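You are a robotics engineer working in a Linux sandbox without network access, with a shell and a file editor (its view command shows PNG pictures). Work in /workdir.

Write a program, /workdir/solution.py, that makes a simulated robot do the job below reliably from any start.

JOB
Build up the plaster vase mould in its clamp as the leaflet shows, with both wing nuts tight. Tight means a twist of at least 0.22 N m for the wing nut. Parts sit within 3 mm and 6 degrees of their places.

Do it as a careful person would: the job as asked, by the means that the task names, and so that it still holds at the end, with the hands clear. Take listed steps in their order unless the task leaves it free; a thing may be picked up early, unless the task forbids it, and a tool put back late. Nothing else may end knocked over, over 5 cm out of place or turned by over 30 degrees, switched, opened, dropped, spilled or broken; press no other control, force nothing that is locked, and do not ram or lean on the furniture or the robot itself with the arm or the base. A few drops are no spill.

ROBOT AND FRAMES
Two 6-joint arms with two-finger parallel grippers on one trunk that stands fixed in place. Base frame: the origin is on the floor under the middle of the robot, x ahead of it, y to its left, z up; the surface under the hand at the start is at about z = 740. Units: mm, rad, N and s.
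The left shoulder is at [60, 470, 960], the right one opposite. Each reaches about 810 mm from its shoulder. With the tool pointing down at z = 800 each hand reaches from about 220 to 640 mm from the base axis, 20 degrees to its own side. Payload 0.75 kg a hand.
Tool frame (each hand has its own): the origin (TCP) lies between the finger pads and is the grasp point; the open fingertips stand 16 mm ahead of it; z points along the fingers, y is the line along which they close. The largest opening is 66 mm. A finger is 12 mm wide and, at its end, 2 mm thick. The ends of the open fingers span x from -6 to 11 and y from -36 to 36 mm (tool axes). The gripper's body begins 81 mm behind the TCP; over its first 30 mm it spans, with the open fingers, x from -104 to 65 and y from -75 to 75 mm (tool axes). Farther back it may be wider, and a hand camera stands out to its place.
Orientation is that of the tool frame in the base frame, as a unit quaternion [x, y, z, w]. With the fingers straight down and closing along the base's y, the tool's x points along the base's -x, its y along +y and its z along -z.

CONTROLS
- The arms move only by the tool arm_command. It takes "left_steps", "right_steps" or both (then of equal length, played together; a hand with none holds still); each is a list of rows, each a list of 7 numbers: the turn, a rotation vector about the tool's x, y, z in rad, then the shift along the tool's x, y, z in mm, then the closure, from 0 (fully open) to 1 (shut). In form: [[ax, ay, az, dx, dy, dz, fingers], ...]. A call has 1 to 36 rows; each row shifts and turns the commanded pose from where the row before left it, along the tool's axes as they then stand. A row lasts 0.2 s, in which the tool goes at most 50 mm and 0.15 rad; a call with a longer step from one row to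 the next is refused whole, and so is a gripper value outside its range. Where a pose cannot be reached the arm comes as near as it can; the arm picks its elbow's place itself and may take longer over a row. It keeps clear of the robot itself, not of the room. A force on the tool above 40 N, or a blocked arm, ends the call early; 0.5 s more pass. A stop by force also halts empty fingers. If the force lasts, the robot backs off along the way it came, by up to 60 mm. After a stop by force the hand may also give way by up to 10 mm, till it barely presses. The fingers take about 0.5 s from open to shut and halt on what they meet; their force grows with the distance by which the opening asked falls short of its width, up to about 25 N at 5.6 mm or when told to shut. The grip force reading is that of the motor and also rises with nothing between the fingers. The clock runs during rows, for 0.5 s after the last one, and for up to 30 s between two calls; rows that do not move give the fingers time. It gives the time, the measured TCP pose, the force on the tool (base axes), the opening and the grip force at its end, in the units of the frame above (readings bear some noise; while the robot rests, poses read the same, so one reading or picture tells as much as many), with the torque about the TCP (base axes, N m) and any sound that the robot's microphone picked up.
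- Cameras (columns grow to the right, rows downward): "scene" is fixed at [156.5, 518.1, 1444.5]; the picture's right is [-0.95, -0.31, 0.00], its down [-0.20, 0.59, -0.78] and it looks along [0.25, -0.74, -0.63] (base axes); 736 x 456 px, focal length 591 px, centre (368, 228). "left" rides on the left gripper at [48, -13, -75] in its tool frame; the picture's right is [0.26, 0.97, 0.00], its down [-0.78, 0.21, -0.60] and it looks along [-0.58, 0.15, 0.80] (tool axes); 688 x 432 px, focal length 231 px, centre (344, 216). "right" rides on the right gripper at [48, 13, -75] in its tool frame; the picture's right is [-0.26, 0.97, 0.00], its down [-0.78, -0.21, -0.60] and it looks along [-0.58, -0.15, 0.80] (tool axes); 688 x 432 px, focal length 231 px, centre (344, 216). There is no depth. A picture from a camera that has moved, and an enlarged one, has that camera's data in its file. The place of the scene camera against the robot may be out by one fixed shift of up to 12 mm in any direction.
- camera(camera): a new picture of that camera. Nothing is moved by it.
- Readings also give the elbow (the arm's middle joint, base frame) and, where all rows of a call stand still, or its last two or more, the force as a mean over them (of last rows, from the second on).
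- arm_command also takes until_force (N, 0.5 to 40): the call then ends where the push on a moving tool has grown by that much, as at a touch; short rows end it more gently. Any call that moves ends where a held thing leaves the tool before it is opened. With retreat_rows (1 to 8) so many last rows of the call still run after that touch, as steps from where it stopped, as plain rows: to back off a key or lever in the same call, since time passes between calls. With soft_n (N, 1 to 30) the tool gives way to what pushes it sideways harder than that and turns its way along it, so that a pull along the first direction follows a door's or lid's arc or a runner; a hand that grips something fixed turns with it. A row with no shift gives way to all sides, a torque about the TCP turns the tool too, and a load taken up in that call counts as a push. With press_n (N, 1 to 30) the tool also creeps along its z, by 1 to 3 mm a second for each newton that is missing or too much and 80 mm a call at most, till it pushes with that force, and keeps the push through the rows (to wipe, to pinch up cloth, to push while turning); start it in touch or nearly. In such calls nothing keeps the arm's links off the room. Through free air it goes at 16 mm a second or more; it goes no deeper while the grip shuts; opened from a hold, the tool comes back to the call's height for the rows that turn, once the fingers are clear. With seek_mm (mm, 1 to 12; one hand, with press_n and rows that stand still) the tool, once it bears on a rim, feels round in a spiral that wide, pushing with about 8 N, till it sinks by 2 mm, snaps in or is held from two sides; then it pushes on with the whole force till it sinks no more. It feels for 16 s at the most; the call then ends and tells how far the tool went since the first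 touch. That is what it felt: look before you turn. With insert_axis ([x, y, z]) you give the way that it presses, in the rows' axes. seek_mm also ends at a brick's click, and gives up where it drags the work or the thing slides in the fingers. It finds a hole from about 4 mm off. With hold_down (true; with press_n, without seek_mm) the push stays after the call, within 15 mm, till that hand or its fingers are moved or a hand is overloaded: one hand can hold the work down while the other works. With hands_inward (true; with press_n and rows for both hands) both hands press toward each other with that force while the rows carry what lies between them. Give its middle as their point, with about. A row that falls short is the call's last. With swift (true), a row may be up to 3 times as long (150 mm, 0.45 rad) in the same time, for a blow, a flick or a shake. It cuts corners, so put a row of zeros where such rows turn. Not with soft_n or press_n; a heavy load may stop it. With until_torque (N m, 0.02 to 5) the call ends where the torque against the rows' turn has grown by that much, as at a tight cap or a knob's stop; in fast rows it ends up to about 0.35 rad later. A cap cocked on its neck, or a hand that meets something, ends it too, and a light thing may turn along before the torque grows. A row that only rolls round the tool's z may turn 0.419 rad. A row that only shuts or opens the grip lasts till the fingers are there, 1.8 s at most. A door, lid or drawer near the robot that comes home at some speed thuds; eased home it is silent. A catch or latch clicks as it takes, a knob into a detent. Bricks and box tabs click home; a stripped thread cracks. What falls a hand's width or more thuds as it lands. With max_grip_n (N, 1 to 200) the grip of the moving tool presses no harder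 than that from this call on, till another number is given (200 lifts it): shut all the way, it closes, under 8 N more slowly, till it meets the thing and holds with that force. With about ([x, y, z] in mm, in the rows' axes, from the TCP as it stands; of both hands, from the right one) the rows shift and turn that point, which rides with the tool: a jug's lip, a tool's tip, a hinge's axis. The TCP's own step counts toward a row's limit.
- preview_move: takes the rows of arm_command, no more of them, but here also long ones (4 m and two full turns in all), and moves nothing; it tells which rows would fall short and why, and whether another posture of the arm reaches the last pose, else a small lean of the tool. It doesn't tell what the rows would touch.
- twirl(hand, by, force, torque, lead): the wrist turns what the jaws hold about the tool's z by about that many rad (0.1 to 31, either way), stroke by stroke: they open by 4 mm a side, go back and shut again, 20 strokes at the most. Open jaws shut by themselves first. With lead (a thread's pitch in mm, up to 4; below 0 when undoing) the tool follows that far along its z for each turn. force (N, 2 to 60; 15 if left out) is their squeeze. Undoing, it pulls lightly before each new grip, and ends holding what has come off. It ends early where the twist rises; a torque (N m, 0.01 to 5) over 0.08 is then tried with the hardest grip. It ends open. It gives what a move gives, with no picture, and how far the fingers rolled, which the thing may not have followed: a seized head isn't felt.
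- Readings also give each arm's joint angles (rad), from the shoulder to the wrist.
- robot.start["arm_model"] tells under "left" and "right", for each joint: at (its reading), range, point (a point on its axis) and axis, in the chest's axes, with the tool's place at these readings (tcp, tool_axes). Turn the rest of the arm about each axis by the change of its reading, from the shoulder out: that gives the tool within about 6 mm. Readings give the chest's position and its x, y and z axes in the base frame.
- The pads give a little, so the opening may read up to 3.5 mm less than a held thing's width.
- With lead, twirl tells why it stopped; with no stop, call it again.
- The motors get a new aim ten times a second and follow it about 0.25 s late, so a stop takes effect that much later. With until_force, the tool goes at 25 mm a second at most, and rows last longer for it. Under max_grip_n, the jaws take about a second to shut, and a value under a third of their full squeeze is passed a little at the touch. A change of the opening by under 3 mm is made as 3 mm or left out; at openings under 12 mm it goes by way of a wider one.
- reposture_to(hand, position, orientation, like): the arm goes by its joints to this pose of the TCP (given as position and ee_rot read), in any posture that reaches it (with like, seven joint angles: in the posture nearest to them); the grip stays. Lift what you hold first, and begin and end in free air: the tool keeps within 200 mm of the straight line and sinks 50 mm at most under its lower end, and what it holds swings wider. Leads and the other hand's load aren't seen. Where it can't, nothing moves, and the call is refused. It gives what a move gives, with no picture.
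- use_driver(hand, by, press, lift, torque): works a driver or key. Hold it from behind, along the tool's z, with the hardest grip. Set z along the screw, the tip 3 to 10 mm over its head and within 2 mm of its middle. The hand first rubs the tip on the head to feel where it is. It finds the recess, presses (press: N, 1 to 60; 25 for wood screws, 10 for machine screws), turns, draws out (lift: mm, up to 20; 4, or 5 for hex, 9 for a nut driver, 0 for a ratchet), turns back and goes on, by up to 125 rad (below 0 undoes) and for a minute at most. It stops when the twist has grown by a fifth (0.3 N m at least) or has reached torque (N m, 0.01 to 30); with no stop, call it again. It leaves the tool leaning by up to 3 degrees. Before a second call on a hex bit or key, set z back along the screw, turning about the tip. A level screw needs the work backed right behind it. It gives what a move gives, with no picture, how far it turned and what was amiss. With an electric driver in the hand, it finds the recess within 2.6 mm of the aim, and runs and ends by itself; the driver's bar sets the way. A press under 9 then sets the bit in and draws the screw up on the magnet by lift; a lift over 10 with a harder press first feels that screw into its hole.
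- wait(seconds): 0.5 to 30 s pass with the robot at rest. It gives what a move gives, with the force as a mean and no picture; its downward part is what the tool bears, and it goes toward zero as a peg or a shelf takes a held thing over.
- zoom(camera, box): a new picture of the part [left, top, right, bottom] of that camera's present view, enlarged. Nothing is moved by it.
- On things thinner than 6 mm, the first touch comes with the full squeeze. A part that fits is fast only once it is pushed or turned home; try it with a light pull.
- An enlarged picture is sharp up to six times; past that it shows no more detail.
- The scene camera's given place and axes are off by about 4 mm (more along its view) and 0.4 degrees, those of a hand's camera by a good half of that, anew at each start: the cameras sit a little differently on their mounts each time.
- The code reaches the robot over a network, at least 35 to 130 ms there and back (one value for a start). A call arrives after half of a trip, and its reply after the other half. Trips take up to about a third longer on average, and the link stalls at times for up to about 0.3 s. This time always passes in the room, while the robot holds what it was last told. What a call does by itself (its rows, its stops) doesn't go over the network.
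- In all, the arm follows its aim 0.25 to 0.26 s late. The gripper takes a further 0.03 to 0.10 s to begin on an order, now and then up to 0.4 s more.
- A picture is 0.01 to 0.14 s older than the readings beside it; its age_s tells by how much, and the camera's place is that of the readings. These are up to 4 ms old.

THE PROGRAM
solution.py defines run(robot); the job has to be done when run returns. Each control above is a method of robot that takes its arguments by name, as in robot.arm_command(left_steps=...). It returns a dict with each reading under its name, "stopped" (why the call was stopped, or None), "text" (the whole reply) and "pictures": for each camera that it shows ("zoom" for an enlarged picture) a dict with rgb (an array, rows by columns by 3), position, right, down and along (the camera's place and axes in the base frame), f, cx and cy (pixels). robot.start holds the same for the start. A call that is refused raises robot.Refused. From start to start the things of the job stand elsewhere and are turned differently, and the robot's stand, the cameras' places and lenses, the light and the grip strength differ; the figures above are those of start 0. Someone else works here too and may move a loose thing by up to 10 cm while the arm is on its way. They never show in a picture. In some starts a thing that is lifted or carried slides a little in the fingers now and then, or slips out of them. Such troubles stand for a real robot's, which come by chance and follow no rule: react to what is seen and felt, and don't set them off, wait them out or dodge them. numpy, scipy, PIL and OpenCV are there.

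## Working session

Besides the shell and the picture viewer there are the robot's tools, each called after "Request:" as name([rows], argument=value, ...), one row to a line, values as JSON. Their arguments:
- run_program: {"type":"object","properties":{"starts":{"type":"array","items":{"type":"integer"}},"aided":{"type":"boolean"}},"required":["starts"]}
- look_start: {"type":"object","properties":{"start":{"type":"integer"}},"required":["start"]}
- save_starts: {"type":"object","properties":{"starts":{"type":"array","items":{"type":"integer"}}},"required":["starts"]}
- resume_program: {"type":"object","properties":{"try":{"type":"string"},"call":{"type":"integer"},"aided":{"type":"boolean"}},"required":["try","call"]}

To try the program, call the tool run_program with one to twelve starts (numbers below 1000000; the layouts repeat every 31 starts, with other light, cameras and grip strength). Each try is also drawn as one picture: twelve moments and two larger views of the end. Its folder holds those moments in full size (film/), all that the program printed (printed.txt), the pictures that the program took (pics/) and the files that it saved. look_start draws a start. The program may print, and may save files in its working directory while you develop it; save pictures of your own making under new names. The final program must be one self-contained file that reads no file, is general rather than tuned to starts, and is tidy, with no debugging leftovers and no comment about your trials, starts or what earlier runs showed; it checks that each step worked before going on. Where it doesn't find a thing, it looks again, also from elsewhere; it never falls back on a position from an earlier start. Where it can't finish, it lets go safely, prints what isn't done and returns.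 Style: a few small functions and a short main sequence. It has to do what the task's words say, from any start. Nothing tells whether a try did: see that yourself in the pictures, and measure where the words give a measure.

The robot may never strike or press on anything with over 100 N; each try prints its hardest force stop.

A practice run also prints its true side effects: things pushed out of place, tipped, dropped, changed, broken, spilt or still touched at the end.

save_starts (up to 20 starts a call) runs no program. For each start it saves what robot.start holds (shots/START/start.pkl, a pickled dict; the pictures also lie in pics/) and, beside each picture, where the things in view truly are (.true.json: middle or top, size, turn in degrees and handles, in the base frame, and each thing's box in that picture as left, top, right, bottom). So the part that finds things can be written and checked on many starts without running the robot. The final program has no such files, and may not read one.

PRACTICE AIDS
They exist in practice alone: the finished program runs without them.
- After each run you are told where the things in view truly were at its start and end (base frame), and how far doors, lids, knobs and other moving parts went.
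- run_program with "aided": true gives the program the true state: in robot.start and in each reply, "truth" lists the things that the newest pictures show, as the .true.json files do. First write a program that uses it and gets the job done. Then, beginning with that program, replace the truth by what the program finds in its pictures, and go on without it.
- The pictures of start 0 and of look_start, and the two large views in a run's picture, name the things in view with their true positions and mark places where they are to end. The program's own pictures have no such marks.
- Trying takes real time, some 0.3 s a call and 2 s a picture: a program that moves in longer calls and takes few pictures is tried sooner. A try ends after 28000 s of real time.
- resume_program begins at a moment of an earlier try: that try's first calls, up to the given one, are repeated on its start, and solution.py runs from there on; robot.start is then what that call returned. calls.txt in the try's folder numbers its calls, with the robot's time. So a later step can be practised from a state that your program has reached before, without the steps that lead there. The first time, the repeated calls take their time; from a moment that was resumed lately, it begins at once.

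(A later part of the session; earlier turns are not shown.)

```bash
cd /workdir && cat src/s4*.py src/s5*.py src/s6*.py
```

```text
# ----------------------------------------------------------------- vision

class View:
    """One picture, prepared for matching edges."""

    def __init__(self, picture):
        self.f, self.centre = picture["f"], np.array([picture["cx"], picture["cy"]]) - .5
        self.rgb = cv2.GaussianBlur(np.asarray(picture["rgb"], np.float32), (0, 0), .7) + 4
        self.image = 16 * np.sqrt(self.rgb)
        self.size = np.array(self.rgb.shape[1::-1])
        smooth = cv2.GaussianBlur(self.image, (0, 0), .8).clip(0, 255).astype(np.uint8)
        gx, gy = (cv2.Sobel(smooth, cv2.CV_32F, *d) for d in ((1, 0), (0, 1)))
        slope = np.arctan2(2 * (gx * gy).sum(2), (gx * gx - gy * gy).sum(2)) / 2 + PI / 2
        edge = cv2.Canny(smooth, 16, 28, L2gradient=True) > 0
        self.distance = np.array([cv2.distanceTransform(
            np.uint8(~(edge & (abs(wrap(slope - k * PI / 8, PI)) < .3))), cv2.DIST_L2, 3) for k in range(8)])

    def project(self, points):
        return self.f * points[..., :2] / np.maximum(points[..., 2:], 1) + self.centre

    def inside(self, pixels):
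        return ((pixels > 3) & (pixels < self.size - 4)).all(-1)

    def index(self, pixels):
        return tuple(np.moveaxis(np.clip(pixels + .5, 0, self.size - 1).astype(int), -1, 0)[::-1])

    def trace(self, shape, M, which):
        """Pixels of some edge points of a shape at camera poses M, and the edges' directions there."""
        pixels = self.project(apply(M, shape.points[which]))
        return pixels, self.project(apply(M, shape.points[which] + shape.along[which])) - pixels

    def closeness(self, shape, M, which, blur):
        """For each pose and edge point: from 0 to 1, how near an edge of the same direction lies."""
        pixels, along = self.trace(shape, M, which)
        slope = np.round(np.arctan2(along[..., 1], along[..., 0]) * 8 / PI).astype(int) % 8
        return self.inside(pixels) / (1 + (self.distance[(slope, *self.index(pixels))] / blur) ** 2)

    def match(self, shape, M, which, reach):
        """For each edge point: how many pixels off the nearest clear edge lies, how clear it is,
        and how that offset changes as the shape moves."""
        pixels, along = self.trace(shape, M, which)
        spacing = norm(along, axis=1) + 1e-9
        along /= spacing[:, None]
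        normal = along[:, ::-1] * [1, -1]
        k = np.arange(-reach - 1.5, reach + 1.6, .5)
        across = pixels[:, None] + k[:, None] * normal[:, None]
        profile = sum(cv2.remap(self.image, np.float32(across + s * along[:, None]), None, cv2.INTER_LINEAR,
                                borderMode=cv2.BORDER_REPLICATE) for s in (-1.5, 0, 1.5)) / 3
        step = norm(profile[:, 2:] - profile[:, :-2], axis=2) / 3 ** .5
        before, here, after, k = step[:, :-2], step[:, 1:-1], step[:, 2:], k[2:-2]
        merit = (here >= after) * (here > before) * (here > 2) * np.sqrt(np.minimum(here, 25))
        merit = merit * np.exp(-.5 * (k / (.6 * reach)) ** 2)
        best = np.arange(len(pixels)), merit.argmax(1)
        a, b, c = before[best], here[best], after[best]
        offset = k[best[1]] + .5 * np.clip(.5 * (a - c) / np.minimum(a - 2 * b + c, -1e-6), -1, 1)
        weight = (merit[best] > 0) * np.sqrt(np.minimum(b, 12) / 12) * np.minimum(1, spacing * shape.step / 4)
        P = apply(M, shape.points[which])
        pull = np.c_[normal, -(normal * P[:, :2]).sum(1) / P[:, 2]] * self.f / P[:, 2:] @ M[:3, :3]
        return offset, weight, np.c_[pull, np.cross(shape.points[which], pull)]


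def visible(view, shape, M, blockers):
    """Edge points of a shape that the picture shows. blockers are (shape, camera pose, margin)."""
    points = apply(M, shape.points)
    which = np.flatnonzero(shape.facing(inv(M)[:3, 3]) & (points[:, 2] > 20) & view.inside(view.project(points)))
    for other, N, margin in [(shape, M, -.15), *blockers]:
        back = inv(N)
        which = which[~other.hides(apply(back, points[which]), back[:3, 3], margin)]
    return which


def climb(view, shape, M, root, which):
    """Coarse search among the poses M @ pose(root @ u), with u of unit spread. Returns the best u."""
    random, best = np.random.default_rng(0), np.zeros((1, 6))
    pixels = view.trace(shape, M @ pose(np.vstack([np.zeros(6), root.T])), which[:60])[0]
    spread = np.sqrt(((pixels[1:] - pixels[0]) ** 2).sum((0, 2)).mean())
    width = 1.0
    while spread * width > 1.5:
        count = int(np.clip(150 * spread * width, 300, 4000))
        u = np.vstack([best, best[random.integers(len(best), size=count)] + width * random.normal(size=(count, 6))])
        score = view.closeness(shape, M @ pose(u @ root.T), which[:120], 1 + spread * width / 5).mean(1)
        best = u[np.argsort(.004 * (u * u).sum(1) - score)[:12]]
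        width /= 2
    return best[0]


def normal_equations(offset, weight, J, edge):
    """Least squares for matched edge points, of which those on one edge share part of their error."""
    A, shared = np.c_[J, offset], weight * (np.unique(edge)[:, None] == edge)
    N = A.T * weight @ A - (shared @ A).T / (shared.sum(1) + .25 ** -2) @ (shared @ A)
    return N[:6, :6], N[:6, 6]


Fit = collections.namedtuple("Fit", "H b support evidence")


def fit(view, shape, M, covariance, blockers, first_blockers):
    """Fits a shape, thought to lie at camera pose M. Gives the information matrix and vector for its
    offset from M and the share of its edges found; or None if it is out of sight."""
    which = visible(view, shape, M, first_blockers)
    if len(which) < 25:
        return None
    root = np.linalg.cholesky(covariance + 1e-12 * np.eye(6))
    u = climb(view, shape, M, root, which)
    for reach in (4, 3, 2.5, 2, 2):
        found = M @ pose(root @ u)
        if reach in (4, 2.5):
            which = visible(view, shape, found, blockers)
            if len(which) < 25:
                return None
        offset, weight, J = view.match(shape, found, which, reach)
        support = np.mean((weight > 0) & (abs(offset) < 1.2))
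        H, b = normal_equations(offset, weight / (1 + (offset / (.35 * reach)) ** 2) ** 2 / .5 ** 2, J, shape.edge[which])
        b = b + H @ root @ u
        u = np.linalg.solve(root.T @ H @ root + np.eye(6), root.T @ b)
    trust = inv(np.eye(6) + H * np.repeat([.15, .0015], 3) ** 2)
    return Fit(trust @ H, trust @ b, support, (support - .5) * len(which))


# ------------------------------------------------------------------ world

LYING = shift(z=8.45) @ turn(X, PI / 2)
NUT_RESTS = [LYING, np.eye(4), LYING @ turn(Z, .36), LYING @ turn(Z, -.36),
             shift(y=-11) @ turn(X, .6) @ shift(y=11) @ LYING]


class Thing:
    """A part. Its pose is in the base frame, or in its holder's tool frame; None while it is lost.
    rests are the ways it can lie on the table; until it is disturbed it lies in the first."""

    def __init__(self, name, shape, rests=(np.eye(4),), wobble=.2):
        self.name, self.shape, self.rests, self.wobble = name, shape, rests, wobble
        self.pose = self.holder = self.slot = None
        self.support, self.placed, self.disturbed = 0.0, False, False

    def on_table(self, spread):
        """Spread of its pose where it lies loose."""
        tilt = self.wobble if self.disturbed else .2
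        return [spread, spread, max(.2, tilt / 15), tilt, tilt, spread + tilt]


class World:
    """What is known of the arms and the things, with one covariance for all of it."""

    def __init__(self, robot):
        self.robot = robot
        self.arms = [Arm(robot, side) for side in ("right", "left")]
        self.clamp, self.foot = Thing("clamp", clamp_shape()), Thing("foot piece", foot_shape())
        self.halves = [Thing("mould half", half_shape()) for _ in range(2)]
        self.band, self.collar = Thing("band", band_shape()), Thing("collar", collar_shape())
        self.bar = Thing("bar", bar_shape())
        self.nuts = [Thing("wing nut", nut_shape(), NUT_RESTS, 12) for _ in range(2)]
        self.things = [self.clamp, self.bar, self.band, self.foot, *self.halves, self.collar, *self.nuts]
        self.fingers = Thing("fingers", None)
        start = 0
        for item in [*self.arms, *self.things, self.fingers]:
            item.slot = np.arange(start, start + (len(Arm.SPREAD) if item in self.arms else 6))
            start += len(item.slot)
        self.covariance = np.diag(np.r_[Arm.SPREAD, Arm.SPREAD, np.zeros(start - 2 * len(Arm.SPREAD))] ** 2)
        self.back = 136
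        self.last = {arm: arm.tool() for arm in self.arms}

    def put(self, thing, T, spread, holder=None):
        """Takes a thing to be at T, give or take spread (mm along, degrees about the outer axes)."""
        thing.pose, thing.holder = T, holder
        self.covariance[thing.slot, :] = self.covariance[:, thing.slot] = 0
        self.loosen(thing, spread)

    def loosen(self, thing, spread):
        """Allows for a thing having moved; one that is held turns about the fingertips."""
        root = np.diag(np.array(spread) * np.repeat([1, DEG], 3))
        if thing.holder:
            root[3:, :3] = np.cross(root[3:, 3:], thing.pose[:3, 3] - TIPS)
        self.covariance[np.ix_(thing.slot, thing.slot)] += root.T @ root

    def where(self, thing):
        return thing.holder.tool() @ thing.pose if thing.holder else thing.pose

    def camera(self, arm):
        return arm.tool() @ arm.lens @ pose(arm.error[Arm.MOUNT])

    def other(self, arm):
        return self.arms[arm is self.arms[0]]

    def relative(self, arm, thing):
        """A thing's pose before an arm's camera, and how it changes with the filter's state."""
        slots = np.r_[self.arms[0].slot, self.arms[1].slot, thing.slot]
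        steps = 1e-5 * np.eye(len(slots) + 1, len(slots), -1)
        error = {a: a.error + steps[:, a.slot] for a in self.arms}
        T = nudge(thing.pose, steps[:, -6:])
        if thing.holder:
            T = thing.holder.tool(error=error[thing.holder]) @ T
        M = inv(arm.tool(error=error[arm]) @ arm.lens @ pose(error[arm][:, Arm.MOUNT])) @ T
        G = np.zeros((6, len(self.covariance)))
        G[:, slots] = vector(inv(M[0]) @ M[1:]).T / 1e-5
        return M[0], G

    def blockers(self, arm, but=None):
        back = inv(self.camera(arm))
        found = [(t.shape, back @ self.where(t), .5) for t in self.things if t.pose is not None and t is not but]
        hands = [a for a in self.arms if (a.held or a is arm) and not (but is self.fingers and a is but.holder)]
        return [(finger_shape(a.width), back @ a.tool(), 1.5) for a in hands] + found

    def measure(self, arm, view, thing, anew=False):
        """Fits one thing in a picture and, if it is there, learns from it. None if it is out of sight.
        anew also tries it as if nothing but the fingers hid it, for it may lie elsewhere than thought."""
        M, G = self.relative(arm, thing)
        blockers = self.blockers(arm, thing)
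        fits = [fit(view, thing.shape, M, G @ self.covariance @ G.T, blockers, first)
                for first in (blockers, blockers[:1])[:1 + anew]]
        best = max(filter(None, fits), key=lambda found: found.evidence, default=None)
        if best is None:
            return None
        thing.support = best.support
        if best.support > .5:
            self.learn(G, best.H, best.b)
        return best.support > .5

    def learn(self, G, H, b):
        P = self.covariance
        gain = P @ G.T @ inv(np.eye(6) + H @ G @ P @ G.T)
        P = P - gain @ H @ G @ P
        self.covariance, change = (P + P.T) / 2, gain @ b
        for other in self.arms:
            other.error += change[other.slot]
        for other in self.things:
            if other.pose is not None:
                other.pose = nudge(other.pose, change[other.slot])

    def moved(self, arm):
        """Lets the local part of an arm's error fade with the way since its last picture."""
        v = vector(inv(self.last[arm]) @ arm.tool())
        keep, slot = np.exp(-.05 - (norm(v[:3]) + 150 * norm(v[3:])) / 200), arm.slot[Arm.DRIFT]
        arm.error[Arm.DRIFT] *= keep
        self.covariance[slot, :] *= keep
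        self.covariance[:, slot] *= keep
        self.covariance[slot, slot] += (1 - keep ** 2) * Arm.SPREAD[Arm.DRIFT] ** 2
        self.last[arm] = arm.tool()

    def doubt(self, arm):
        """Allows for an arm standing farther from its place than usual."""
        slot = arm.slot[Arm.DRIFT]
        self.covariance[slot, slot] += (3 * Arm.SPREAD[Arm.DRIFT]) ** 2

    def see(self, arm, view, anew=None):
        """Measures all that should be in a picture, nearest first. Returns for each thing whether it was there."""
        other, eye = self.other(arm), self.camera(arm)
        if other.held:
            self.doubt(other)
        for hand in [arm] * (not arm.held) + [other] * bool(other.held):
            self.fingers.shape = finger_shape(hand.width)
            self.put(self.fingers, np.eye(4), [.1, .1, .1, .05, .05, .05], hand)
            self.measure(arm, view, self.fingers)
        known = sorted((t for t in self.things if t.pose is not None), key=lambda t: norm((self.where(t) - eye)[:3, 3]))
        return {thing: self.measure(arm, view, thing, thing is anew) for thing in known}


# ----------------------------------------------------------------- search

class Shot:
    """A picture with its camera's pose, split by colour for searching."""

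    def __init__(self, world, arm, zone):
        view = self.view = arm.view
        self.back = inv(world.camera(arm))
        self.anchor = None if world.clamp.pose is None else self.back @ world.clamp.pose
        self.open = ~self.cover(finger_shape(arm.width), self.back @ arm.tool())
        table = view.project(apply(self.back, lattice(zone, 10, TABLE)))
        table = view.index(table[view.inside(table) & self.open[view.index(table)]])
        level = np.median(view.rgb[table], 0) if len(table[0]) else view.rgb.mean((0, 1))
        r, g, b = np.moveaxis(np.log(view.rgb / level), 2, 0)
        warm, green = r - b, g - (r + b) / 2
        self.colours = {"blue": warm < -.5, "wood": (abs(warm - .62) < .33) & (green < .13),
                        "brass": (warm > .5) & (green > .14), "plaster": (r + g + b > .6) & (abs(warm) < .22)}

    def cover(self, shape, M):
        mask = silhouette([self.view.project(apply(M, corners)) for corners in shape.corners], self.view.size[::-1])
        return cv2.dilate(mask, np.ones((5, 5))) > 0

    def focus(self, world, colour):
        """Prepares a search for a colour, leaving out the known things that have it."""
        if self.anchor is not None:
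            self.back = self.anchor @ inv(world.clamp.pose)
        self.free = self.open.copy()
        for thing in world.things:
            if thing.shape.colour == colour and thing.pose is not None and not thing.holder:
                self.free &= ~self.cover(thing.shape, self.back @ thing.pose)
        self.mask = self.colours[colour] & self.free
        self.near = cv2.dilate(np.uint8(self.mask), np.ones((7, 7))) > 0

    def votes(self, shape, T, count, blur):
        """For each pose: how many of some edge points find an edge of the right colour, and how many could."""
        M, which = self.back @ T, slice(count)
        eyes = -np.einsum("kji,kj->ki", M[:, :3, :3], M[:, :3, 3])
        pixels = self.view.project(apply(M, shape.points[which]))
        index = self.view.index(pixels)
        shown = shape.facing(eyes, which) & self.view.inside(pixels) & self.free[index]
        found = self.view.closeness(shape, M, which, blur) * (.4 + .6 * self.near[index])
        return np.array([(found * shown).sum(1), shown.sum(1)])


def silhouette(solids, size):
    mask = np.zeros(size, np.uint8)
    for pixels in solids:
        cv2.fillConvexPoly(mask, cv2.convexHull(np.int32(pixels.clip(-9999, 9999).round())), 1)
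    return mask


def lattice(zone, step, z):
    (x0, y0), (x1, y1) = zone
    x, y = np.mgrid[x0:x1:step, y0:y1:step]
    return np.c_[x.ravel(), y.ravel(), np.full(x.size, z)]


def likely_places(shape, rest, shots, zone):
    """Poses on the table at which the pictures show a patch of a thing's colour and outline."""
    centre, step = apply(rest, shape.middle[None])[0], np.clip(shape.radius / 10, 3, 7)
    points = lattice(zone, step, TABLE + min(apply(rest, shape.wire)[:, 2].max(), shape.top))
    coloured, shown = np.zeros((2, len(points)))
    for shot in shots:
        pixels = shot.view.project(apply(shot.back, points))
        inside, index = shot.view.inside(pixels), shot.view.index(pixels)
        coloured, shown = coloured + (inside & shot.mask[index]), shown + (inside & shot.free[index])
    share = (coloured / (shown + .3)).reshape(len(np.unique(points[:, 0])), -1)
    yaws = np.linspace(0, 2 * PI, int(max(24, shape.radius / 1.8)), endpoint=False)
    turned, n = turn(Z, yaws) @ shift(*-centre[:2]) @ rest, int(1.3 * shape.radius / step)
    stamps = [silhouette([apply(T, c)[:, 1::-1] / step + n for c in shape.corners], (2 * n + 1,) * 2) for T in turned]
    match = np.array([cv2.filter2D(share, -1, s - s.mean(), borderType=cv2.BORDER_CONSTANT) for s in stamps])
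    yaw, place = np.divmod(np.argsort(-match, None)[:6000], len(points))
    return shift(*points[place, :2].T, TABLE) @ turned[yaw]


def search(world, thing, shots, zone):
    """The pose on the table that explains the pictures best, and its score from 0 to 1."""
    shape, random = thing.shape, np.random.default_rng(0)
    for shot in shots:
        shot.focus(world, shape.colour)
    T = np.concatenate([likely_places(shape, rest, shots, zone) for rest in thing.rests[:None if thing.disturbed else 1]])
    for count, blur, keep, step in ((60, 3, 150, 3), (100, 2, 40, 1.5), (200, 1.5, 10, .8), (400, 1.2, 1, 0)):
        found, shown = sum(shot.votes(shape, T, count, blur) for shot in shots)
        score = found / (shown + .06 * count)
        best = np.argsort(-score)[:keep]
        steps = random.normal(size=(16 * len(best), 6)) * step * [1, 1, 0, 0, 0, 1.5 / shape.radius]
        T = np.concatenate([T[best], nudge(np.repeat(T[best], 16, 0), steps)])
    return T[0], score.max()
```

```bash
cd /workdir && cat src/s7*.py
```

```text
# --------------------------------------------------------------- planning

Grasp = collections.namedtuple("Grasp", "pose width opening twist use cost")


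def grasps(point, yaws, leans, width, opening, depth=5, twist=0, use="final", cost=0, frame=np.eye(4)):
    """Grasps whose fingertips go down to a point, with the lowest depth mm of their pads centred on it.
    The fingers close across the heading yaw and lean along it. With twist they come in askew and
    turn the thing as they close. use is "final" if the grasp may put the thing in its place, "give"
    if it leaves room for the other hand, "level" if it needs an undisturbed thing, else "shift"."""
    outline = np.array([[-16.1, 0, -24], [-1.7, 0, 16.44], [8, 0, 16.44], [16.1, 0, -24]])
    found = []
    for lean in turn(Y, PI - np.array(leans) * DEG):
        x, _, z = apply(lean, sample(outline[:-1], outline[1:], .5)[0]).T
        x = x[z < z.min() + depth]
        tips = shift(-(x.min() + x.max()) / 2, 0, -z.min()) @ lean
        poses = frame @ shift(*point) @ turn(Z, np.array(yaws) * DEG) @ tips
        found += [Grasp(T, width, opening, twist * DEG, use, cost) for T in poses]
    return found


def nut_grasps():
    """Across the wing tips from above; for a lying nut also by the hub's ends, or across it."""
    lying = functools.partial(grasps, depth=7, frame=inv(LYING))
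    return [*grasps((0, 0, 8), (-90, 90), range(-28, 29, 4), 38, 54, 10),
            *lying((0, -5.5, 5.5), (0, 180), range(-21, 22, 7), 11, 24, use="give"),
            *lying((0, -5.5, 5.5), (0, 180), (-42, -35, -28, 28, 35, 42), 11, 24, use="shift", cost=3),
            *lying((0, -5.5, 9), (-20, 20, 160, 200), LEANS, 14, 30, use="shift", cost=8),
            *lying((0, -16, 2.5), (-90, 90), LEANS, 38, 54, use="level", cost=2),
            *lying((0, -16, 2.5), (-90, 90), (-50, -45, -40, 40, 45, 50), 38, 54, use="level", cost=4),
            *lying((5, -9.7, 2), (45, 65, 225, 245), LEANS, 32, 48, use="level", cost=7),
            *lying((-5, -9.7, 2), (-45, -65, 135, 115), LEANS, 32, 48, use="level", cost=7)]


AROUND, LEANS = range(0, 360, 15), range(-42, 43, 7)
GRASPS = {
    "foot piece": grasps((0, 0, 18.7), AROUND, LEANS, 36, 56),
    "mould half": [g for twist in (0, -15, 15, -30, 30) for g in grasps(
        (0, 22, 64.5), (0, 180), range(-30, 31, 5), 28, 42 + abs(twist) / 3, 9, twist, cost=abs(twist) / 8)]
    + [g for side in (-1, 1) for g in grasps(
        (22.6 * side, 20.3, 62), (-48 * side, 180 - 48 * side), LEANS, 44, 58, 10, use="shift", cost=8)]
    + [g for side in (-1, 1) for yaw in (73, 86) for g in grasps(
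        (26.5 * side, 5, 64), (-yaw * side, 180 - yaw * side), range(-42, 43, 6), 26, 42, 8, use="shift", cost=14)],
    "band": [g for y in (-1, 1) for yaw in (-1, 1)
             for g in grasps((0, 52 * y, 3), [90 * yaw], y * yaw * np.arange(-40, -9, 5), 11.5, 30)],
    "collar": grasps((0, 0, 12), AROUND, LEANS, 54, OPEN, 6),
    "bar": [g for opening in (64, 56) for g in grasps(
        (0, 0, 2.8), (0, 180), range(-36, 37, 4), 46, opening, cost=(64 - opening) / 4)],
    "wing nut": nut_grasps()}
BODY = body_shape()


def obstacles(world, but=()):
    """(shape, pose) of all that stands in a hand's way."""
    found = [(t.shape, t.pose) for t in world.things if t.pose is not None and not t.holder and t not in but]
    if world.clamp.pose is not None:
        found.append((fence_shape(world.back), shift(*world.clamp.pose[:3, 3])))
    return found


def hand(T, opening):
    return [(finger_shape(opening), T), (BODY, T)]


def clearance(shape, T, others, limit=25.0):
    """For each pose of a shape, its distance from the nearest of the others, if under limit."""
    gaps = np.full(len(T), limit)
    for other, U in others:
        M = inv(U) @ T
        middle = apply(M, shape.middle[None])[:, 0]
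        near = norm(middle - middle.clip(other.low, other.high), axis=1) < shape.radius + limit
        if near.any():
            gaps[near] = np.min([gaps[near], other.gaps(apply(M[near], shape.wire), limit),
                                 shape.gaps(apply(inv(M[near]), other.wire), limit)], 0)
    return gaps


def stand_clearance(points):
    """How far rows of points keep from the room that the robot reserves for its own stand."""
    return (points[..., ::2] - [185, 833]).max(-1).min(-1)


def arm_clearance(arm, T, others, opening=OPEN):
    """The same for the gripper's body and the forearm, and with the table and the robot's stand."""
    _, elbow, wrist, _, read = arm.frames(arm.joints(T)[0])
    forearm = np.linspace(elbow[:, :3, 3], wrist[:, :3, 3], 16, axis=1)
    return np.min([*(shape.gaps(apply(inv(U), forearm), 75) - 50 for shape, U in others),
                   clearance(BODY, T, others), apply(T, np.vstack(BODY.corners))[..., 2].min(-1) - TABLE,
                   stand_clearance(apply(read, BODY.wire)) + 11,
                   stand_clearance(apply(read, finger_shape(opening).wire)) + 1], 0)


def clear_of(T, up=40):
    """The pose from which the fingers come in to a grasp at T."""
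    return shift(z=up) @ T @ shift(z=-15)


def strain(arm, T, margin=1.0):
    """How awkward it is to work at the tool poses T; infinite if the arm cannot."""
    costs, corners = np.full(T.shape[:-2], np.inf), np.vstack(BODY.corners)
    upright = (T[..., 2, 2] < -.6) & ((T[..., 2, :3] @ corners.T).min(-1) + T[..., 2, 3] > TABLE)
    q, possible = arm.joints(T[upright])
    q, upright[upright] = q[possible], possible
    F, cost = arm.forward(q), 8 * (1 + T[upright][:, 2, 2])
    possible = stand_clearance(apply(F, corners)) > -12
    for q in (q, arm.inverse(clear_of(F))):
        room = np.minimum(q - arm.low, arm.high - q)
        possible &= (room > margin * np.array([0, .02, .18, .1, .05, .1])).all(-1)
        cost += 2.5 * (np.maximum(0, 1 - room / [.3, .1, .55, 2.2, .4, .5]) ** 2).sum(-1)
    costs[upright] = np.where(possible, cost, np.inf)
    return costs


def crowding(arm, grasp, T, others, finger_room):
    """The cost of what stands near the hand while it works at T."""
    T = np.array([T, clear_of(T, 0), clear_of(T, 20), clear_of(T)])
    gap = min(arm_clearance(arm, T, others, grasp.opening).min() + 2,
              clearance(finger_shape(grasp.opening), T, finger_room).min())
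    return max(0, 40 / (gap + 1) - 2) if gap > 1 else np.inf


def free_spots(world, thing, others, gap):
    """Poses on the table in which a thing could be set down."""
    clamp = world.clamp.pose[:2, 3]
    points = lattice(clamp + [[-195, -195], [101, 261]], 1.9 * gap, TABLE)
    T = (shift(*points.T)[:, None] @ turn(Z, np.arange(12) * PI / 6)).reshape(-1, 4, 4)
    T = np.concatenate([T @ rest for rest in thing.rests[:2]])
    T = T[apply(T, thing.shape.wire)[..., 0].min(1) > clamp[0] - 235]
    return np.random.default_rng(0).permutation(T[clearance(thing.shape, T, others, gap) == gap])[:900]


def air_spots(giver):
    """Poses in which one hand can hold a nut out to the other."""
    facing = turn(Z, PI * (giver.sign < 0)) @ turn(X, PI / 4) @ turn(Z, np.array([-25, 0, 25]) * DEG)
    return [*shift(320, 0, 850) @ facing, *shift(320, 0, 940) @ facing]


def cheapest(leave, arrive, goal, first):
    """The best chain of (stop, option) pairs from stop 0 to a goal, by way of one of the first stops."""
    value = np.where(goal, 0, np.inf)
    for _ in range(4):
        onward = arrive + value[:, None]
        value = np.where(goal, 0, (leave + onward.min(0)).min(1))
    chain, stop = [], 0
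    while not goal[stop]:
        allowed = onward if chain else np.where(first[:, None], onward, np.inf)
        total = leave[stop] + allowed.min(0)
        if not np.isfinite(total.min()) or len(chain) > 10:
            return []
        chain += [(stop, total.argmin()), (allowed[:, total.argmin()].argmin(), total.argmin())]
        stop = chain[-1][0]
    return chain


def rules(thing, stops, options):
    """Extra costs of leaving each stop with each option, and of arriving there."""
    kind, giver = (np.array(column)[:, None] for column in list(zip(*stops))[1:])
    use, sign = np.array([g.use for _, g in options]), np.array([arm.sign for arm, _ in options])
    takes, gives = (use == "final") & (sign == -giver), (use == "give") & (sign == giver)
    leave = np.where(giver, takes, (kind == "start") & (not thing.holder) | (kind == "table") & (use != "level"))
    arrive = np.where(kind == "air", gives, (kind == "table") | (kind == "goal") & (use == "final"))
    if thing.holder:
        leave[:, -1] = kind[:, 0] == "start"
    extra = [12 + g.cost + 30 * (g.use == "level" and thing.disturbed and not thing.holder) for _, g in options]
    return np.where(leave, extra, np.inf), np.where(arrive, 0, np.inf)


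def plan(world, thing, goals, direct=True, ahead=()):
    """The first leg of the best way to bring a thing to one of its goals, by way of the table or the other
    hand if need be; unless direct it leads to the table, clear of the parts that go in before (ahead).
    Returns the arm, the grasp, the thing's pose at the leg's end and the kind of that stop."""
    holder, options = thing.holder, list(itertools.product(world.arms, GRASPS[thing.name]))
    now, loose = obstacles(world, [thing]), obstacles(world, [thing, *(t for t in world.things if t.placed)])
    stops = [(world.where(thing), "start", holder.sign if holder and holder.grasp.use == "give" else 0)]
    stops += [(T, "goal", 0) for T in goals]
    if thing in world.nuts:
        stops += [(T, "air", arm.sign) for arm in world.arms for T in air_spots(arm)]
    if holder:
        options.append((holder, holder.grasp._replace(pose=inv(thing.pose), twist=0, cost=0)))

    def crowded(stop, k):
        (place, kind, giver), (arm, grasp) = stops[stop], options[k]
        others = now + list(ahead) * (kind != "start")
        if holder and giver == holder.sign != arm.sign:
            others = others + hand(place @ inv(thing.pose), holder.width)
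        if kind == "start" and lowest(finger_shape(grasp.opening), T[stop, k]) < TABLE + .3:
            return np.inf
        seated = kind == "goal" or kind == "start" and thing.placed
        return crowding(arm, grasp, T[stop, k], others, loose if seated else others)

    for gap in (0, 20.0, 9.0)[not direct:]:
        stops += [(T, "table", 0) for T in free_spots(world, thing, now + list(ahead), gap)] if gap else []
        kind = np.array([kind for _, kind, _ in stops])
        T = np.array([place for place, _, _ in stops])[:, None] @ np.array([g.pose for _, g in options])
        T[0] = [entry(world, thing, g) for _, g in options]
        leave, arrive = rules(thing, stops, options)
        cost, checked = np.full(leave.shape, np.inf), set()
        for arm in world.arms:
            wanted = np.isfinite(np.minimum(leave, arrive)) & [a is arm for a, _ in options]
            cost[wanted] = strain(arm, T[wanted]) + 1
        if holder:
            cost[1:, -1], cost[0, -1] = strain(holder, T[1:, -1], .2), 0
            checked.add((0, len(options) - 1))
        first = direct | (kind == "table")
        while not checked.issuperset(chain := cheapest(leave + cost, arrive + cost, kind == "goal", first)):
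            for pair in set(chain) - checked:
                cost[pair] += crowded(*pair) - 1
            checked.update(chain)
        if chain and (gap or sum(cost[pair] for pair in chain) < 9 * len(chain)):
            return *options[chain[1][1]], *stops[chain[1][0]][:2]
    raise Trouble(f"found no way to move the {thing.name}")


def entry(world, thing, grasp):
    return world.where(thing) @ turn(Z, grasp.twist) @ grasp.pose


def lowest(shape, T):
    return apply(T, shape.wire)[:, 2].min()


def eased(length):
    """Fractions of a way, slow at both ends, one for each row."""
    return (1 - np.cos(np.linspace(0, PI, int(np.ceil(length / 22)) + 2))) / 2


def rising(arm, q, height):
    """Joint path that raises the hand from q, drawing it in where the arm would be too short."""
    T, wrist = arm.forward(q), arm.frames(q)[2][:3, 3] - arm.base[:3, 3]
    up = height * eased(height)
    reach = np.sqrt(np.maximum(max(norm(wrist), 590) ** 2 - (wrist[2] + up) ** 2, 0)) / norm(wrist[:2])
    path = arm.inverse(shift(*np.outer(wrist[:2], np.minimum(reach - 1, 0)), up) @ T)
    return np.clip(path, np.minimum(arm.low, q), np.maximum(arm.high, q))


def room(world, arm, T):
    """For each tool pose, how far the hand and what it holds keep from all else."""
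    other, opening = world.other(arm), round(arm.width if arm.held else OPEN * (1 - arm.closure))
    others = obstacles(world) + hand(other.tool(), other.width)
    gaps = [arm_clearance(arm, T, others, opening) + 5, clearance(finger_shape(opening), T, others)]
    if arm.held:
        gaps.append(clearance(arm.held.shape, T @ arm.held.pose, others))
    return np.min(gaps, 0)


def route(world, arm, q):
    """Joint paths to q: up and across, as high as the hand has to go, and then down. None if there is no clear way."""
    def rated(path, escape=False):
        gaps = room(world, arm, arm.tool(path))
        return path, ((25 - gaps) ** 2).sum() / 10 + 1e4 * (gaps.min() < (min(0, gaps[0] - 2) if escape else 0))

    @functools.cache
    def lift(at_end, height):
        return rated(rising(arm, q if at_end else arm.q, height), True)

    best = None, 1e4
    for i, j in sorted(itertools.product((0, 40, 80, 130, 190), repeat=2), key=sum):
        cost = (i + j) / 4
        if cost < best[1] and (cost := cost + lift(False, i)[1] + lift(True, j)[1]) < best[1]:
            up, down = lift(False, i)[0], lift(True, j)[0]
            turned = down[-1] - up[-1]
            across, more = rated(up[-1] + turned * eased(norm(turned * [600, 600, 400, 250, 250, 250]))[:, None])
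            if cost + more < best[1]:
                best = ([*up[1:-1], *across], list(down[-2::-1]) * (j > 0)), cost + more
    return best[0]


def draw_out(world, arm):
    """Takes the hand a little way from what is too near or overhangs it."""
    steps = np.vstack([np.zeros(3), [0, 0, 30], *(ring(r, z, n=12) for r in (15, 30, 45) for z in (0, 20))])
    half_way, T = shift(*steps.T / 2) @ arm.tool(), shift(*steps.T) @ arm.tool()
    merit = np.minimum(room(world, arm, T), 12) + np.minimum(room(world, arm, half_way), 6) - norm(steps, axis=1) / 15
    arm.move(T[np.argmax(merit - 99 * ~arm.joints(T)[1])], step=4)


def ways(world, arm, T):
    q, possible = arm.joints(T)
    if not possible:
        raise Trouble(f"the {arm.side} arm does not reach")
    paths = route(world, arm, q)
    if paths is None:
        draw_out(world, arm)
        paths = route(world, arm, q)
    if paths is None:
        raise Trouble(f"found no clear way for the {arm.side} arm")
    return paths


def travel(world, arm, T):
    over, down = ways(world, arm, T)
    arm.follow(over + down)
```

```bash
cd /workdir && cat src/s8*.py
```

```text
# ---------------------------------------------------------------- looking

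def look(world, arm, anew=None):
    """Takes a picture with an arm's camera and learns from it. Returns which things were there."""
    arm.view = View(world.robot.camera(camera=arm.side)["pictures"][arm.side])
    world.moved(arm)
    return world.see(arm, arm.view, anew)


def park(world, arm):
    T = shift(230, 400 * arm.sign, 1080) @ turn(Y, PI)
    if norm((arm.tool() - T)[:3, 3]) > 70:
        travel(world, arm, T)


def call_up(world, arm):
    """Gets the other arm out of this one's way, unless it is holding something out."""
    if not world.other(arm).held:
        park(world, world.other(arm))


def view_from(world, arm, point, yaw, distance=370):
    """Points the camera past the open fingers at a place, leaning as far as the reach demands."""
    eye = arm.lens[:3, 3] + distance * np.array([-.2, .05 * arm.sign, .98])
    T = shift(*point) @ turn(Z, yaw) @ turn(Y, PI - np.arange(-5, 36, 5) * DEG) @ shift(*-eye)
    cost = strain(arm, T) + (25 - arm_clearance(arm, T, obstacles(world)))
    if cost.min() > 20:
        return False
    call_up(world, arm)
    arm.closure = 0.0
    travel(world, arm, T[cost.argmin()])
    return True


def bench(world):
    """The part of the table on which things may lie."""
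    return world.clamp.pose[:2, 3] + [[-260, -330], [200, 330]]


def find_clamp(world):
    zone = np.array([[300, -300], [700, 250]])
    for y, arm in itertools.product((-30, -130, 70), world.arms):
        if view_from(world, arm, (470, y, TABLE), -45 * DEG * arm.sign, 400):
            look(world, arm)
            T, score = search(world, world.clamp, [Shot(world, arm, zone)], zone)
            world.put(world.clamp, T @ turn(Z, PI * (np.sin(heading(T)) < 0)), [40, 40, .1, .05, .05, 10])
            world.learn(world.relative(arm, world.clamp)[1], np.diag(np.array([6, 6, 1e3, 9, 9, .04]) ** -2.), np.zeros(6))
            if world.measure(arm, arm.view, world.clamp) and world.clamp.support > .65:
                return
            world.clamp.pose = None
    raise Trouble("the clamp was not found")


def locate(world, thing, shots):
    """Searches pictures for a thing; it stays as it was thought to be if they do not show it."""
    before, thing.pose = thing.pose, None
    T, score = search(world, thing, shots, bench(world))
    thing.pose = before
    if score > .32:
        world.put(thing, T, thing.on_table(4))
    return score > .32


def survey(world, turned=0.0):
    """Looks over the table from both sides and searches for the things that are lost."""
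    shots = []
    for arm in world.arms:
        for x, y, yaw in ((0, 0, -45), (-140, 190, 0), (90, 190, 0), (-20, 200, -60)):
            if view_from(world, arm, world.clamp.pose[:3, 3] + [x, y * arm.sign, 0], yaw * DEG * arm.sign + turned):
                look(world, arm)
                shots.append(Shot(world, arm, bench(world)))
    for thing in world.things:
        if thing.pose is None and locate(world, thing, shots):
            x, y, z = (apply(thing.pose, thing.shape.wire) - world.clamp.pose[:3, 3]).T
            world.back = int(np.max((x - z / 2 + 10)[abs(y + 50) < 215], initial=world.back))


def search_for(world, things):
    """Looks over the table, each time from other sides, till these things are found."""
    for turned in (0, .4, -.4):
        if any(thing.pose is None for thing in things):
            survey(world, turned)
    for thing in things:
        if thing.pose is None:
            raise Trouble(f"the {thing.name} was not found")


def inspect(world, arm, thing, yaws):
    """Looks at a thing in the clamp from above, from one of some sides; it may have tipped."""
    middle = apply(thing.pose, thing.shape.middle[None])[0]
    for viewer, yaw in itertools.product((arm, world.other(arm)), yaws):
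        if view_from(world, viewer, middle, yaw * DEG * viewer.sign, 270):
            world.loosen(thing, [3, 3, 5, 8, 8, 3])
            if look(world, viewer, thing)[thing] and thing.support > .6:
                return
    thing.pose = None
    raise Trouble(f"the {thing.name} does not show in the clamp")


def find_again(world, arm, thing):
    """Checks a thing's pose from close by; someone may have moved it."""
    world.loosen(thing, [1.5, 1.5, 0, 0, 0, 1.5])
    if look(world, arm)[thing] and thing.support > .6:
        return
    world.doubt(arm)
    thing.disturbed = True
    if thing.placed:
        inspect(world, arm, thing, (-45, 0, -80))
    elif not thing.holder and not locate(world, thing, [Shot(world, arm, bench(world))]):
        thing.pose = None
    raise Trouble(f"the {thing.name} is not where it was")


def check_hold(world, arm, slide=.5):
    """Measures how the held thing sits in the fingers. Returns how far it has moved in them, or None
    if it does not show there."""
    thing, before = arm.held, apply(arm.held.pose, arm.held.shape.wire)
    for spread in (slide, 4):
        world.loosen(thing, spread * np.array([1, .3, 1, 1, 3, 1]))
        seen = look(world, arm, thing if spread > slide else None)[thing]
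        if arm.width > 4 and (seen is None or seen and (thing.support > .6 or spread > slide)):
            return norm(apply(thing.pose, thing.shape.wire) - before, axis=1).max()
    return None


def confirm_hold(world, arm, slide=.5):
    moved = check_hold(world, arm, slide)
    if moved is None:
        raise Trouble(f"the {arm.held.name} does not show in the fingers")
    if moved > 8:
        raise Slid(f"the {arm.held.name} has slid in the fingers")


# --------------------------------------------------------------- handling

def reach_for(world, arm, thing, grasp):
    """Brings the open fingers round a thing. Returns whether they got there."""
    call_up(world, arm)
    arm.closure = 1 - grasp.opening / OPEN
    travel(world, arm, clear_of(entry(world, thing, grasp)))
    find_again(world, arm, thing)
    arm.move(clear_of(entry(world, thing, grasp), 15))
    find_again(world, arm, thing)
    T = entry(world, thing, grasp)
    arm.move(clear_of(T, 0), T @ shift(z=-10))
    arm.trim(T @ shift(z=-10), TIPS, [1.5, 1.5, 3, .04, .04, .04])
    if norm(arm.offset(T @ shift(z=-10), TIPS)[:3]) > 6:
        return False
    arm.move(T, step=4)
    return True


def pick(world, arm, thing, grasp):
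    """Takes a thing from where it lies, or from the other hand."""
    giver = thing.holder
    if reach_for(world, arm, thing, grasp):
        T, lay = arm.tool(), world.where(thing)
        arm.grip(0)
        if -6 < arm.width - grasp.width < 4 + grasp.cost:
            arm.held, arm.grasp, thing.disturbed = thing, grasp, True
            spread = [1.5, 1, 1.5, 2.5, 6, 3 + grasp.cost * (grasp.use != "final") * 2]
            world.put(thing, inv(T) @ lay @ turn(Z, grasp.twist), spread, arm)
            if giver:
                giver.held = None
                giver.grip(giver.width + 10)
                giver.move(giver.tool() @ shift(z=-50), step=5)
                park(world, giver)
            arm.move(shift(z=30) @ arm.tool(), step=6)
            if check_hold(world, arm) is not None or giver:
                thing.placed = False
                if clearance(thing.shape, world.where(thing)[None], obstacles(world)[-1:])[0] < 6:
                    draw_out(world, arm)
                return
            arm.move(T, step=4, touching=True)
            world.put(thing, lay, thing.on_table(3))
    let_go(arm, grasp.opening)
    thing.disturbed = True
    world.loosen(thing, thing.on_table(5))
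    find_again(world, arm, thing)
    raise Trouble(f"the fingers missed the {thing.name}")


def carry(world, arm, place):
    """Takes the held thing to a pose. It may swing or slide on the way, so it is looked at before it goes down."""
    for path in filter(None, ways(world, arm, place @ inv(arm.held.pose))):
        arm.follow(path)
        confirm_hold(world, arm)


def let_go(arm, opening):
    """Opens the fingers and backs out."""
    arm.held = None
    arm.grip(min(opening, OPEN))
    T = arm.tool()
    arm.move(clear_of(T, 0), clear_of(T), step=6)


def set_down(world, arm, spot):
    """Puts the held thing on the table, and looks where it has stayed."""
    thing = arm.held
    try:
        carry(world, arm, shift(z=30) @ spot)
    except Trouble as trouble:
        if isinstance(trouble, Slid) or arm.width < 4:
            raise
        travel(world, arm, shift(z=30) @ spot @ inv(thing.pose))
    T = spot @ inv(thing.pose)
    T = shift(z=max(0, TABLE + 1 - lowest(finger_shape(arm.width), T))) @ T
    arm.move(shift(z=8) @ T)
    arm.trim(shift(z=8) @ T, TIPS, [4, 4, 3, .02, .02, .06], 3)
    arm.sink((arm.tool() - T)[2, 3] + 1)
    world.put(thing, spot, thing.on_table(3.5))
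    let_go(arm, arm.width + 12)
    if not look(world, arm)[thing]:
        world.loosen(thing, thing.on_table(5))
        find_again(world, arm, thing)


Seat = collections.namedtuple("Seat", "on places rim slack tolerance aside", defaults=[0])


def line_up(world, arm, target, slack):
    """Brings the held thing to rest 4 mm above the tool pose target(), within slack."""
    thing, size = arm.held, arm.held.shape.radius
    within = [slack, slack, 2, max(.015, .7 / size), max(.015, .7 / size), 1.4 * slack / size]

    def above():
        return arm.tool(arm.raised(arm.joints(target())[0], 4))

    arm.move(shift(z=6) @ above())
    confirm_hold(world, arm)
    arm.move(above(), step=3)
    for _ in range(3):
        arm.trim(above(), thing.pose[:3, 3], within, 6)
        confirm_hold(world, arm, .2)
        if abs(arm.offset(above(), thing.pose[:3, 3]) / within).max() < 1.6:
            break
    arm.settle(1)


def insert(world, arm, seat, place):
    """Lowers the held thing into its seat. seat.rim above it, it has to be within seat.slack."""
    thing = arm.held
    underside = thing.shape.wire[thing.shape.wire[:, 2] < .1]

    def target(up, aside=0):
        return shift(z=up) @ seat.on() @ place @ shift(y=aside) @ inv(thing.pose)

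    def heights():
        return apply(inv(seat.on() @ place) @ world.where(thing), underside)[:, 2]

    def sink_to(height):
        arm.sink(heights().mean() - height)
        for other in world.things:
            if other.placed:
                world.loosen(other, [.6, .6, .1, .1, .1, .4])
        check_hold(world, arm)

    carry(world, arm, target(seat.rim + 22, seat.aside ** 2) @ thing.pose)
    for guess in shift(*np.vstack([np.zeros((2, 3)), ring(2.5 * seat.slack, 0, n=5)[[0, 2, 4, 1, 3]]]).T):
        line_up(world, arm, lambda: guess @ target(seat.rim, seat.aside), seat.slack)
        if thing in world.nuts:
            if start_thread(world, arm):
                return
        else:
            sink_to(max(2, seat.rim - 9))
            if heights().mean() < seat.rim - 3 and heights().max() < seat.rim - 1:
                arm.move(target(3), step=2, touching=True)
                arm.trim(target(3, -.1 * seat.aside), thing.pose[:3, 3], [.7, .7, 2.5, .02, .02, .015], 5)
                sink_to(-1.5)
                if heights().mean() < 3.5:
                    return
        arm.move(shift(z=max(0, seat.rim + 8 - heights().mean())) @ arm.tool(), touching=True)
    raise Trouble(f"the {thing.name} does not go into its place")


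def sits(thing, seat, ease=0.0):
    """Whether a thing is in its place: sideways, upwards, and in its turn."""
    v = vector(inv(seat.on() @ seat.places) @ thing.pose)
    v = v[abs(v[:, 5]).argmin()]
    misfit = np.array([norm(v[:2]), abs(v[2]), norm(v[3:5 + (len(seat.places) < 3)]) / DEG])
    return (misfit < [min(seat.tolerance + ease, 3), 3, 4]).all()


def leave_in_place(world, arm, seat, ease):
    """Lets go of the thing in its seat and checks it, in doubt from a second side."""
    thing = arm.held
    world.put(thing, world.where(thing), [1.5, 1.5, 1.5, 1, 1, 2])
    thing.placed = True
    let_go(arm, arm.width + 12)
    if thing in world.nuts and look(world, arm)[thing]:
        return
    for yaws in (-45, 0, -80), (-80, 0, -45):
        inspect(world, arm, thing, yaws)
        if sits(thing, seat, ease) or thing in world.nuts:
            return
    raise Trouble(f"the {thing.name} does not sit right")


def recover(world, thing):
    """After trouble: notes whether the thing has left the fingers."""
    arm = thing.holder
    if arm and arm.width < 4:
        thing.pose = thing.holder = None
        let_go(arm, OPEN)
    if thing.pose is None:
        thing.placed = False


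def bring(world, thing, seat, ahead=()):
    """Puts a thing in its seat. If other parts are to go in first (ahead), only moves it
    to where it can be had afterwards."""
    direct, troubles, seatings = not ahead, [], 0
    for _ in range(40):
        search_for(world, [thing])
        try:
            arm, grasp, T, kind = plan(world, thing, seat.on() @ seat.places, direct, ahead)
            if arm is not thing.holder:
                pick(world, arm, thing, grasp)
            elif kind == "air":
                carry(world, arm, T)
            elif kind == "table":
                set_down(world, arm, T)
                direct = True
                if ahead:
                    return
            else:
                insert(world, arm, seat, inv(seat.on()) @ T)
                seatings += 1
                return leave_in_place(world, arm, seat, (seatings - 1) / 2)
        except Slid as trouble:
            note(trouble)
        except Trouble as trouble:
            troubles.append(trouble)
            if len(troubles) > 7:
                raise
            note(trouble)
            recover(world, thing)
            direct = not ahead and not (thing.holder and len(troubles) % 2 == 0)
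    raise Trouble(f"the {thing.name} does not get to its place")


def note(trouble):
    print("Trying again:", trouble)


# --------------------------------------------------------------- screwing

def start_thread(world, arm):
    """Turns the held nut a little way onto its rod, pressing lightly. Returns whether it then resists a pull."""
    nut = arm.held
    arm.follow(arm.raised(arm.q, -np.arange(2, 11, 2)), touching=True)
    axis = shift(*world.where(nut)[:3, 3])
    path, possible = arm.joints(axis @ turn(Z, -np.arange(1, 11) * 6 * DEG) @ inv(axis) @ shift(z=-2) @ arm.tool())
    path = path[np.logical_and.accumulate(possible & (abs(np.diff([arm.q, *path], axis=0)).max(1) < .3))]
    if len(path):
        arm.follow(path, touching=True)
    low = arm.tool()[2, 3]
    arm.follow(arm.raised(arm.q, [4, 8]), touching=True)
    if arm.tool()[2, 3] > low + 3.5:
        return False
    arm.follow(arm.raised(arm.q, [-.5]), touching=True)
    return True


def fork_post(world, nut):
    """The arm, and the tilt of its hand, with which a nut is best turned."""
    tilts = turn(Z, np.arange(12) * PI / 6)[:, None] @ turn(Y, np.arange(0, 29, 2) * DEG)
    tilts = (tilts @ turn(Z, -np.arange(12) * PI / 6)[:, None]).reshape(-1, 1, 4, 4)
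    T = shift(*nut.pose[:3, 3]) @ tilts @ turn(Y, PI) @ turn(Z, np.arange(4) * PI / 2) @ shift(z=-26)
    cost = np.array([strain(arm, T, .5).min(1) for arm in world.arms]) + 40 * (1 - tilts[:, 0, 2, 2])
    side, k = np.unravel_index(cost.argmin(), cost.shape)
    return world.arms[side], tilts[k, 0]


def fork_pose(world, arm, nut, tilt):
    """The hand with its fingertips on both sides of the hub, between the wings, rolled well back."""
    height = world.bar.pose[2, 3] + 14 + 6 + 15 * np.sqrt(1 - tilt[2, 2] ** 2)
    T = shift(*nut.pose[:2, 3], height) @ tilt @ turn(Z, heading(nut.pose) + np.array([0, PI])) @ turn(Y, PI)
    T = T @ turn(Z, .25) @ shift(z=-16.44)
    return T[abs(arm.joints(T)[0][:, 5] + 1.3).argmin()]


def stroke(world, arm, nut, tilt, torque):
    """Turns a nut as far as the wrist goes, with the open fingers as a fork. Returns whether it resists with that torque."""
    arm.closure = 1 - 26 / OPEN
    travel(world, arm, fork_pose(world, arm, nut, tilt) @ shift(z=-30))
    find_again(world, arm, nut)
    T = fork_pose(world, arm, nut, tilt)
    arm.move(T @ shift(z=-18), T, step=5, touching=True)
    arm.trim(T, np.array([0, 0, 16.44]), [1.5, 1.5, 1.5, .06, .06, .15], 4)
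    start, tight = arm.q[5], False
    if arm.roll(2.85 - arm.aim[5], until_torque=.15):
        while arm.aim[5] < 2.95 and not tight:
            arm.roll(.04)
            tight = arm.twist > torque
    nut.pose = nut.pose @ turn(Z, -max(0, arm.q[5] - start - .6))
    world.loosen(nut, [.3, .3, .7, .5, .5, 12])
    arm.roll(arm.q[5] - .3 - arm.aim[5])
    arm.send([arm.aim])
    arm.move(arm.tool() @ shift(z=-30), step=6)
    return tight


def screw(world, nut, torque):
    """Runs a nut down onto the bar and tightens it."""
    arm, tilt = fork_post(world, nut)
    call_up(world, arm)
    for _ in range(22):
        try:
            if stroke(world, arm, nut, tilt, torque):
                find_again(world, arm, nut)
                if (nut.pose - world.bar.pose)[2, 3] < 18.5:
                    return
        except Trouble as trouble:
            if nut.pose is None:
                raise
            note(trouble)
    raise Trouble("a wing nut does not get tight")
```

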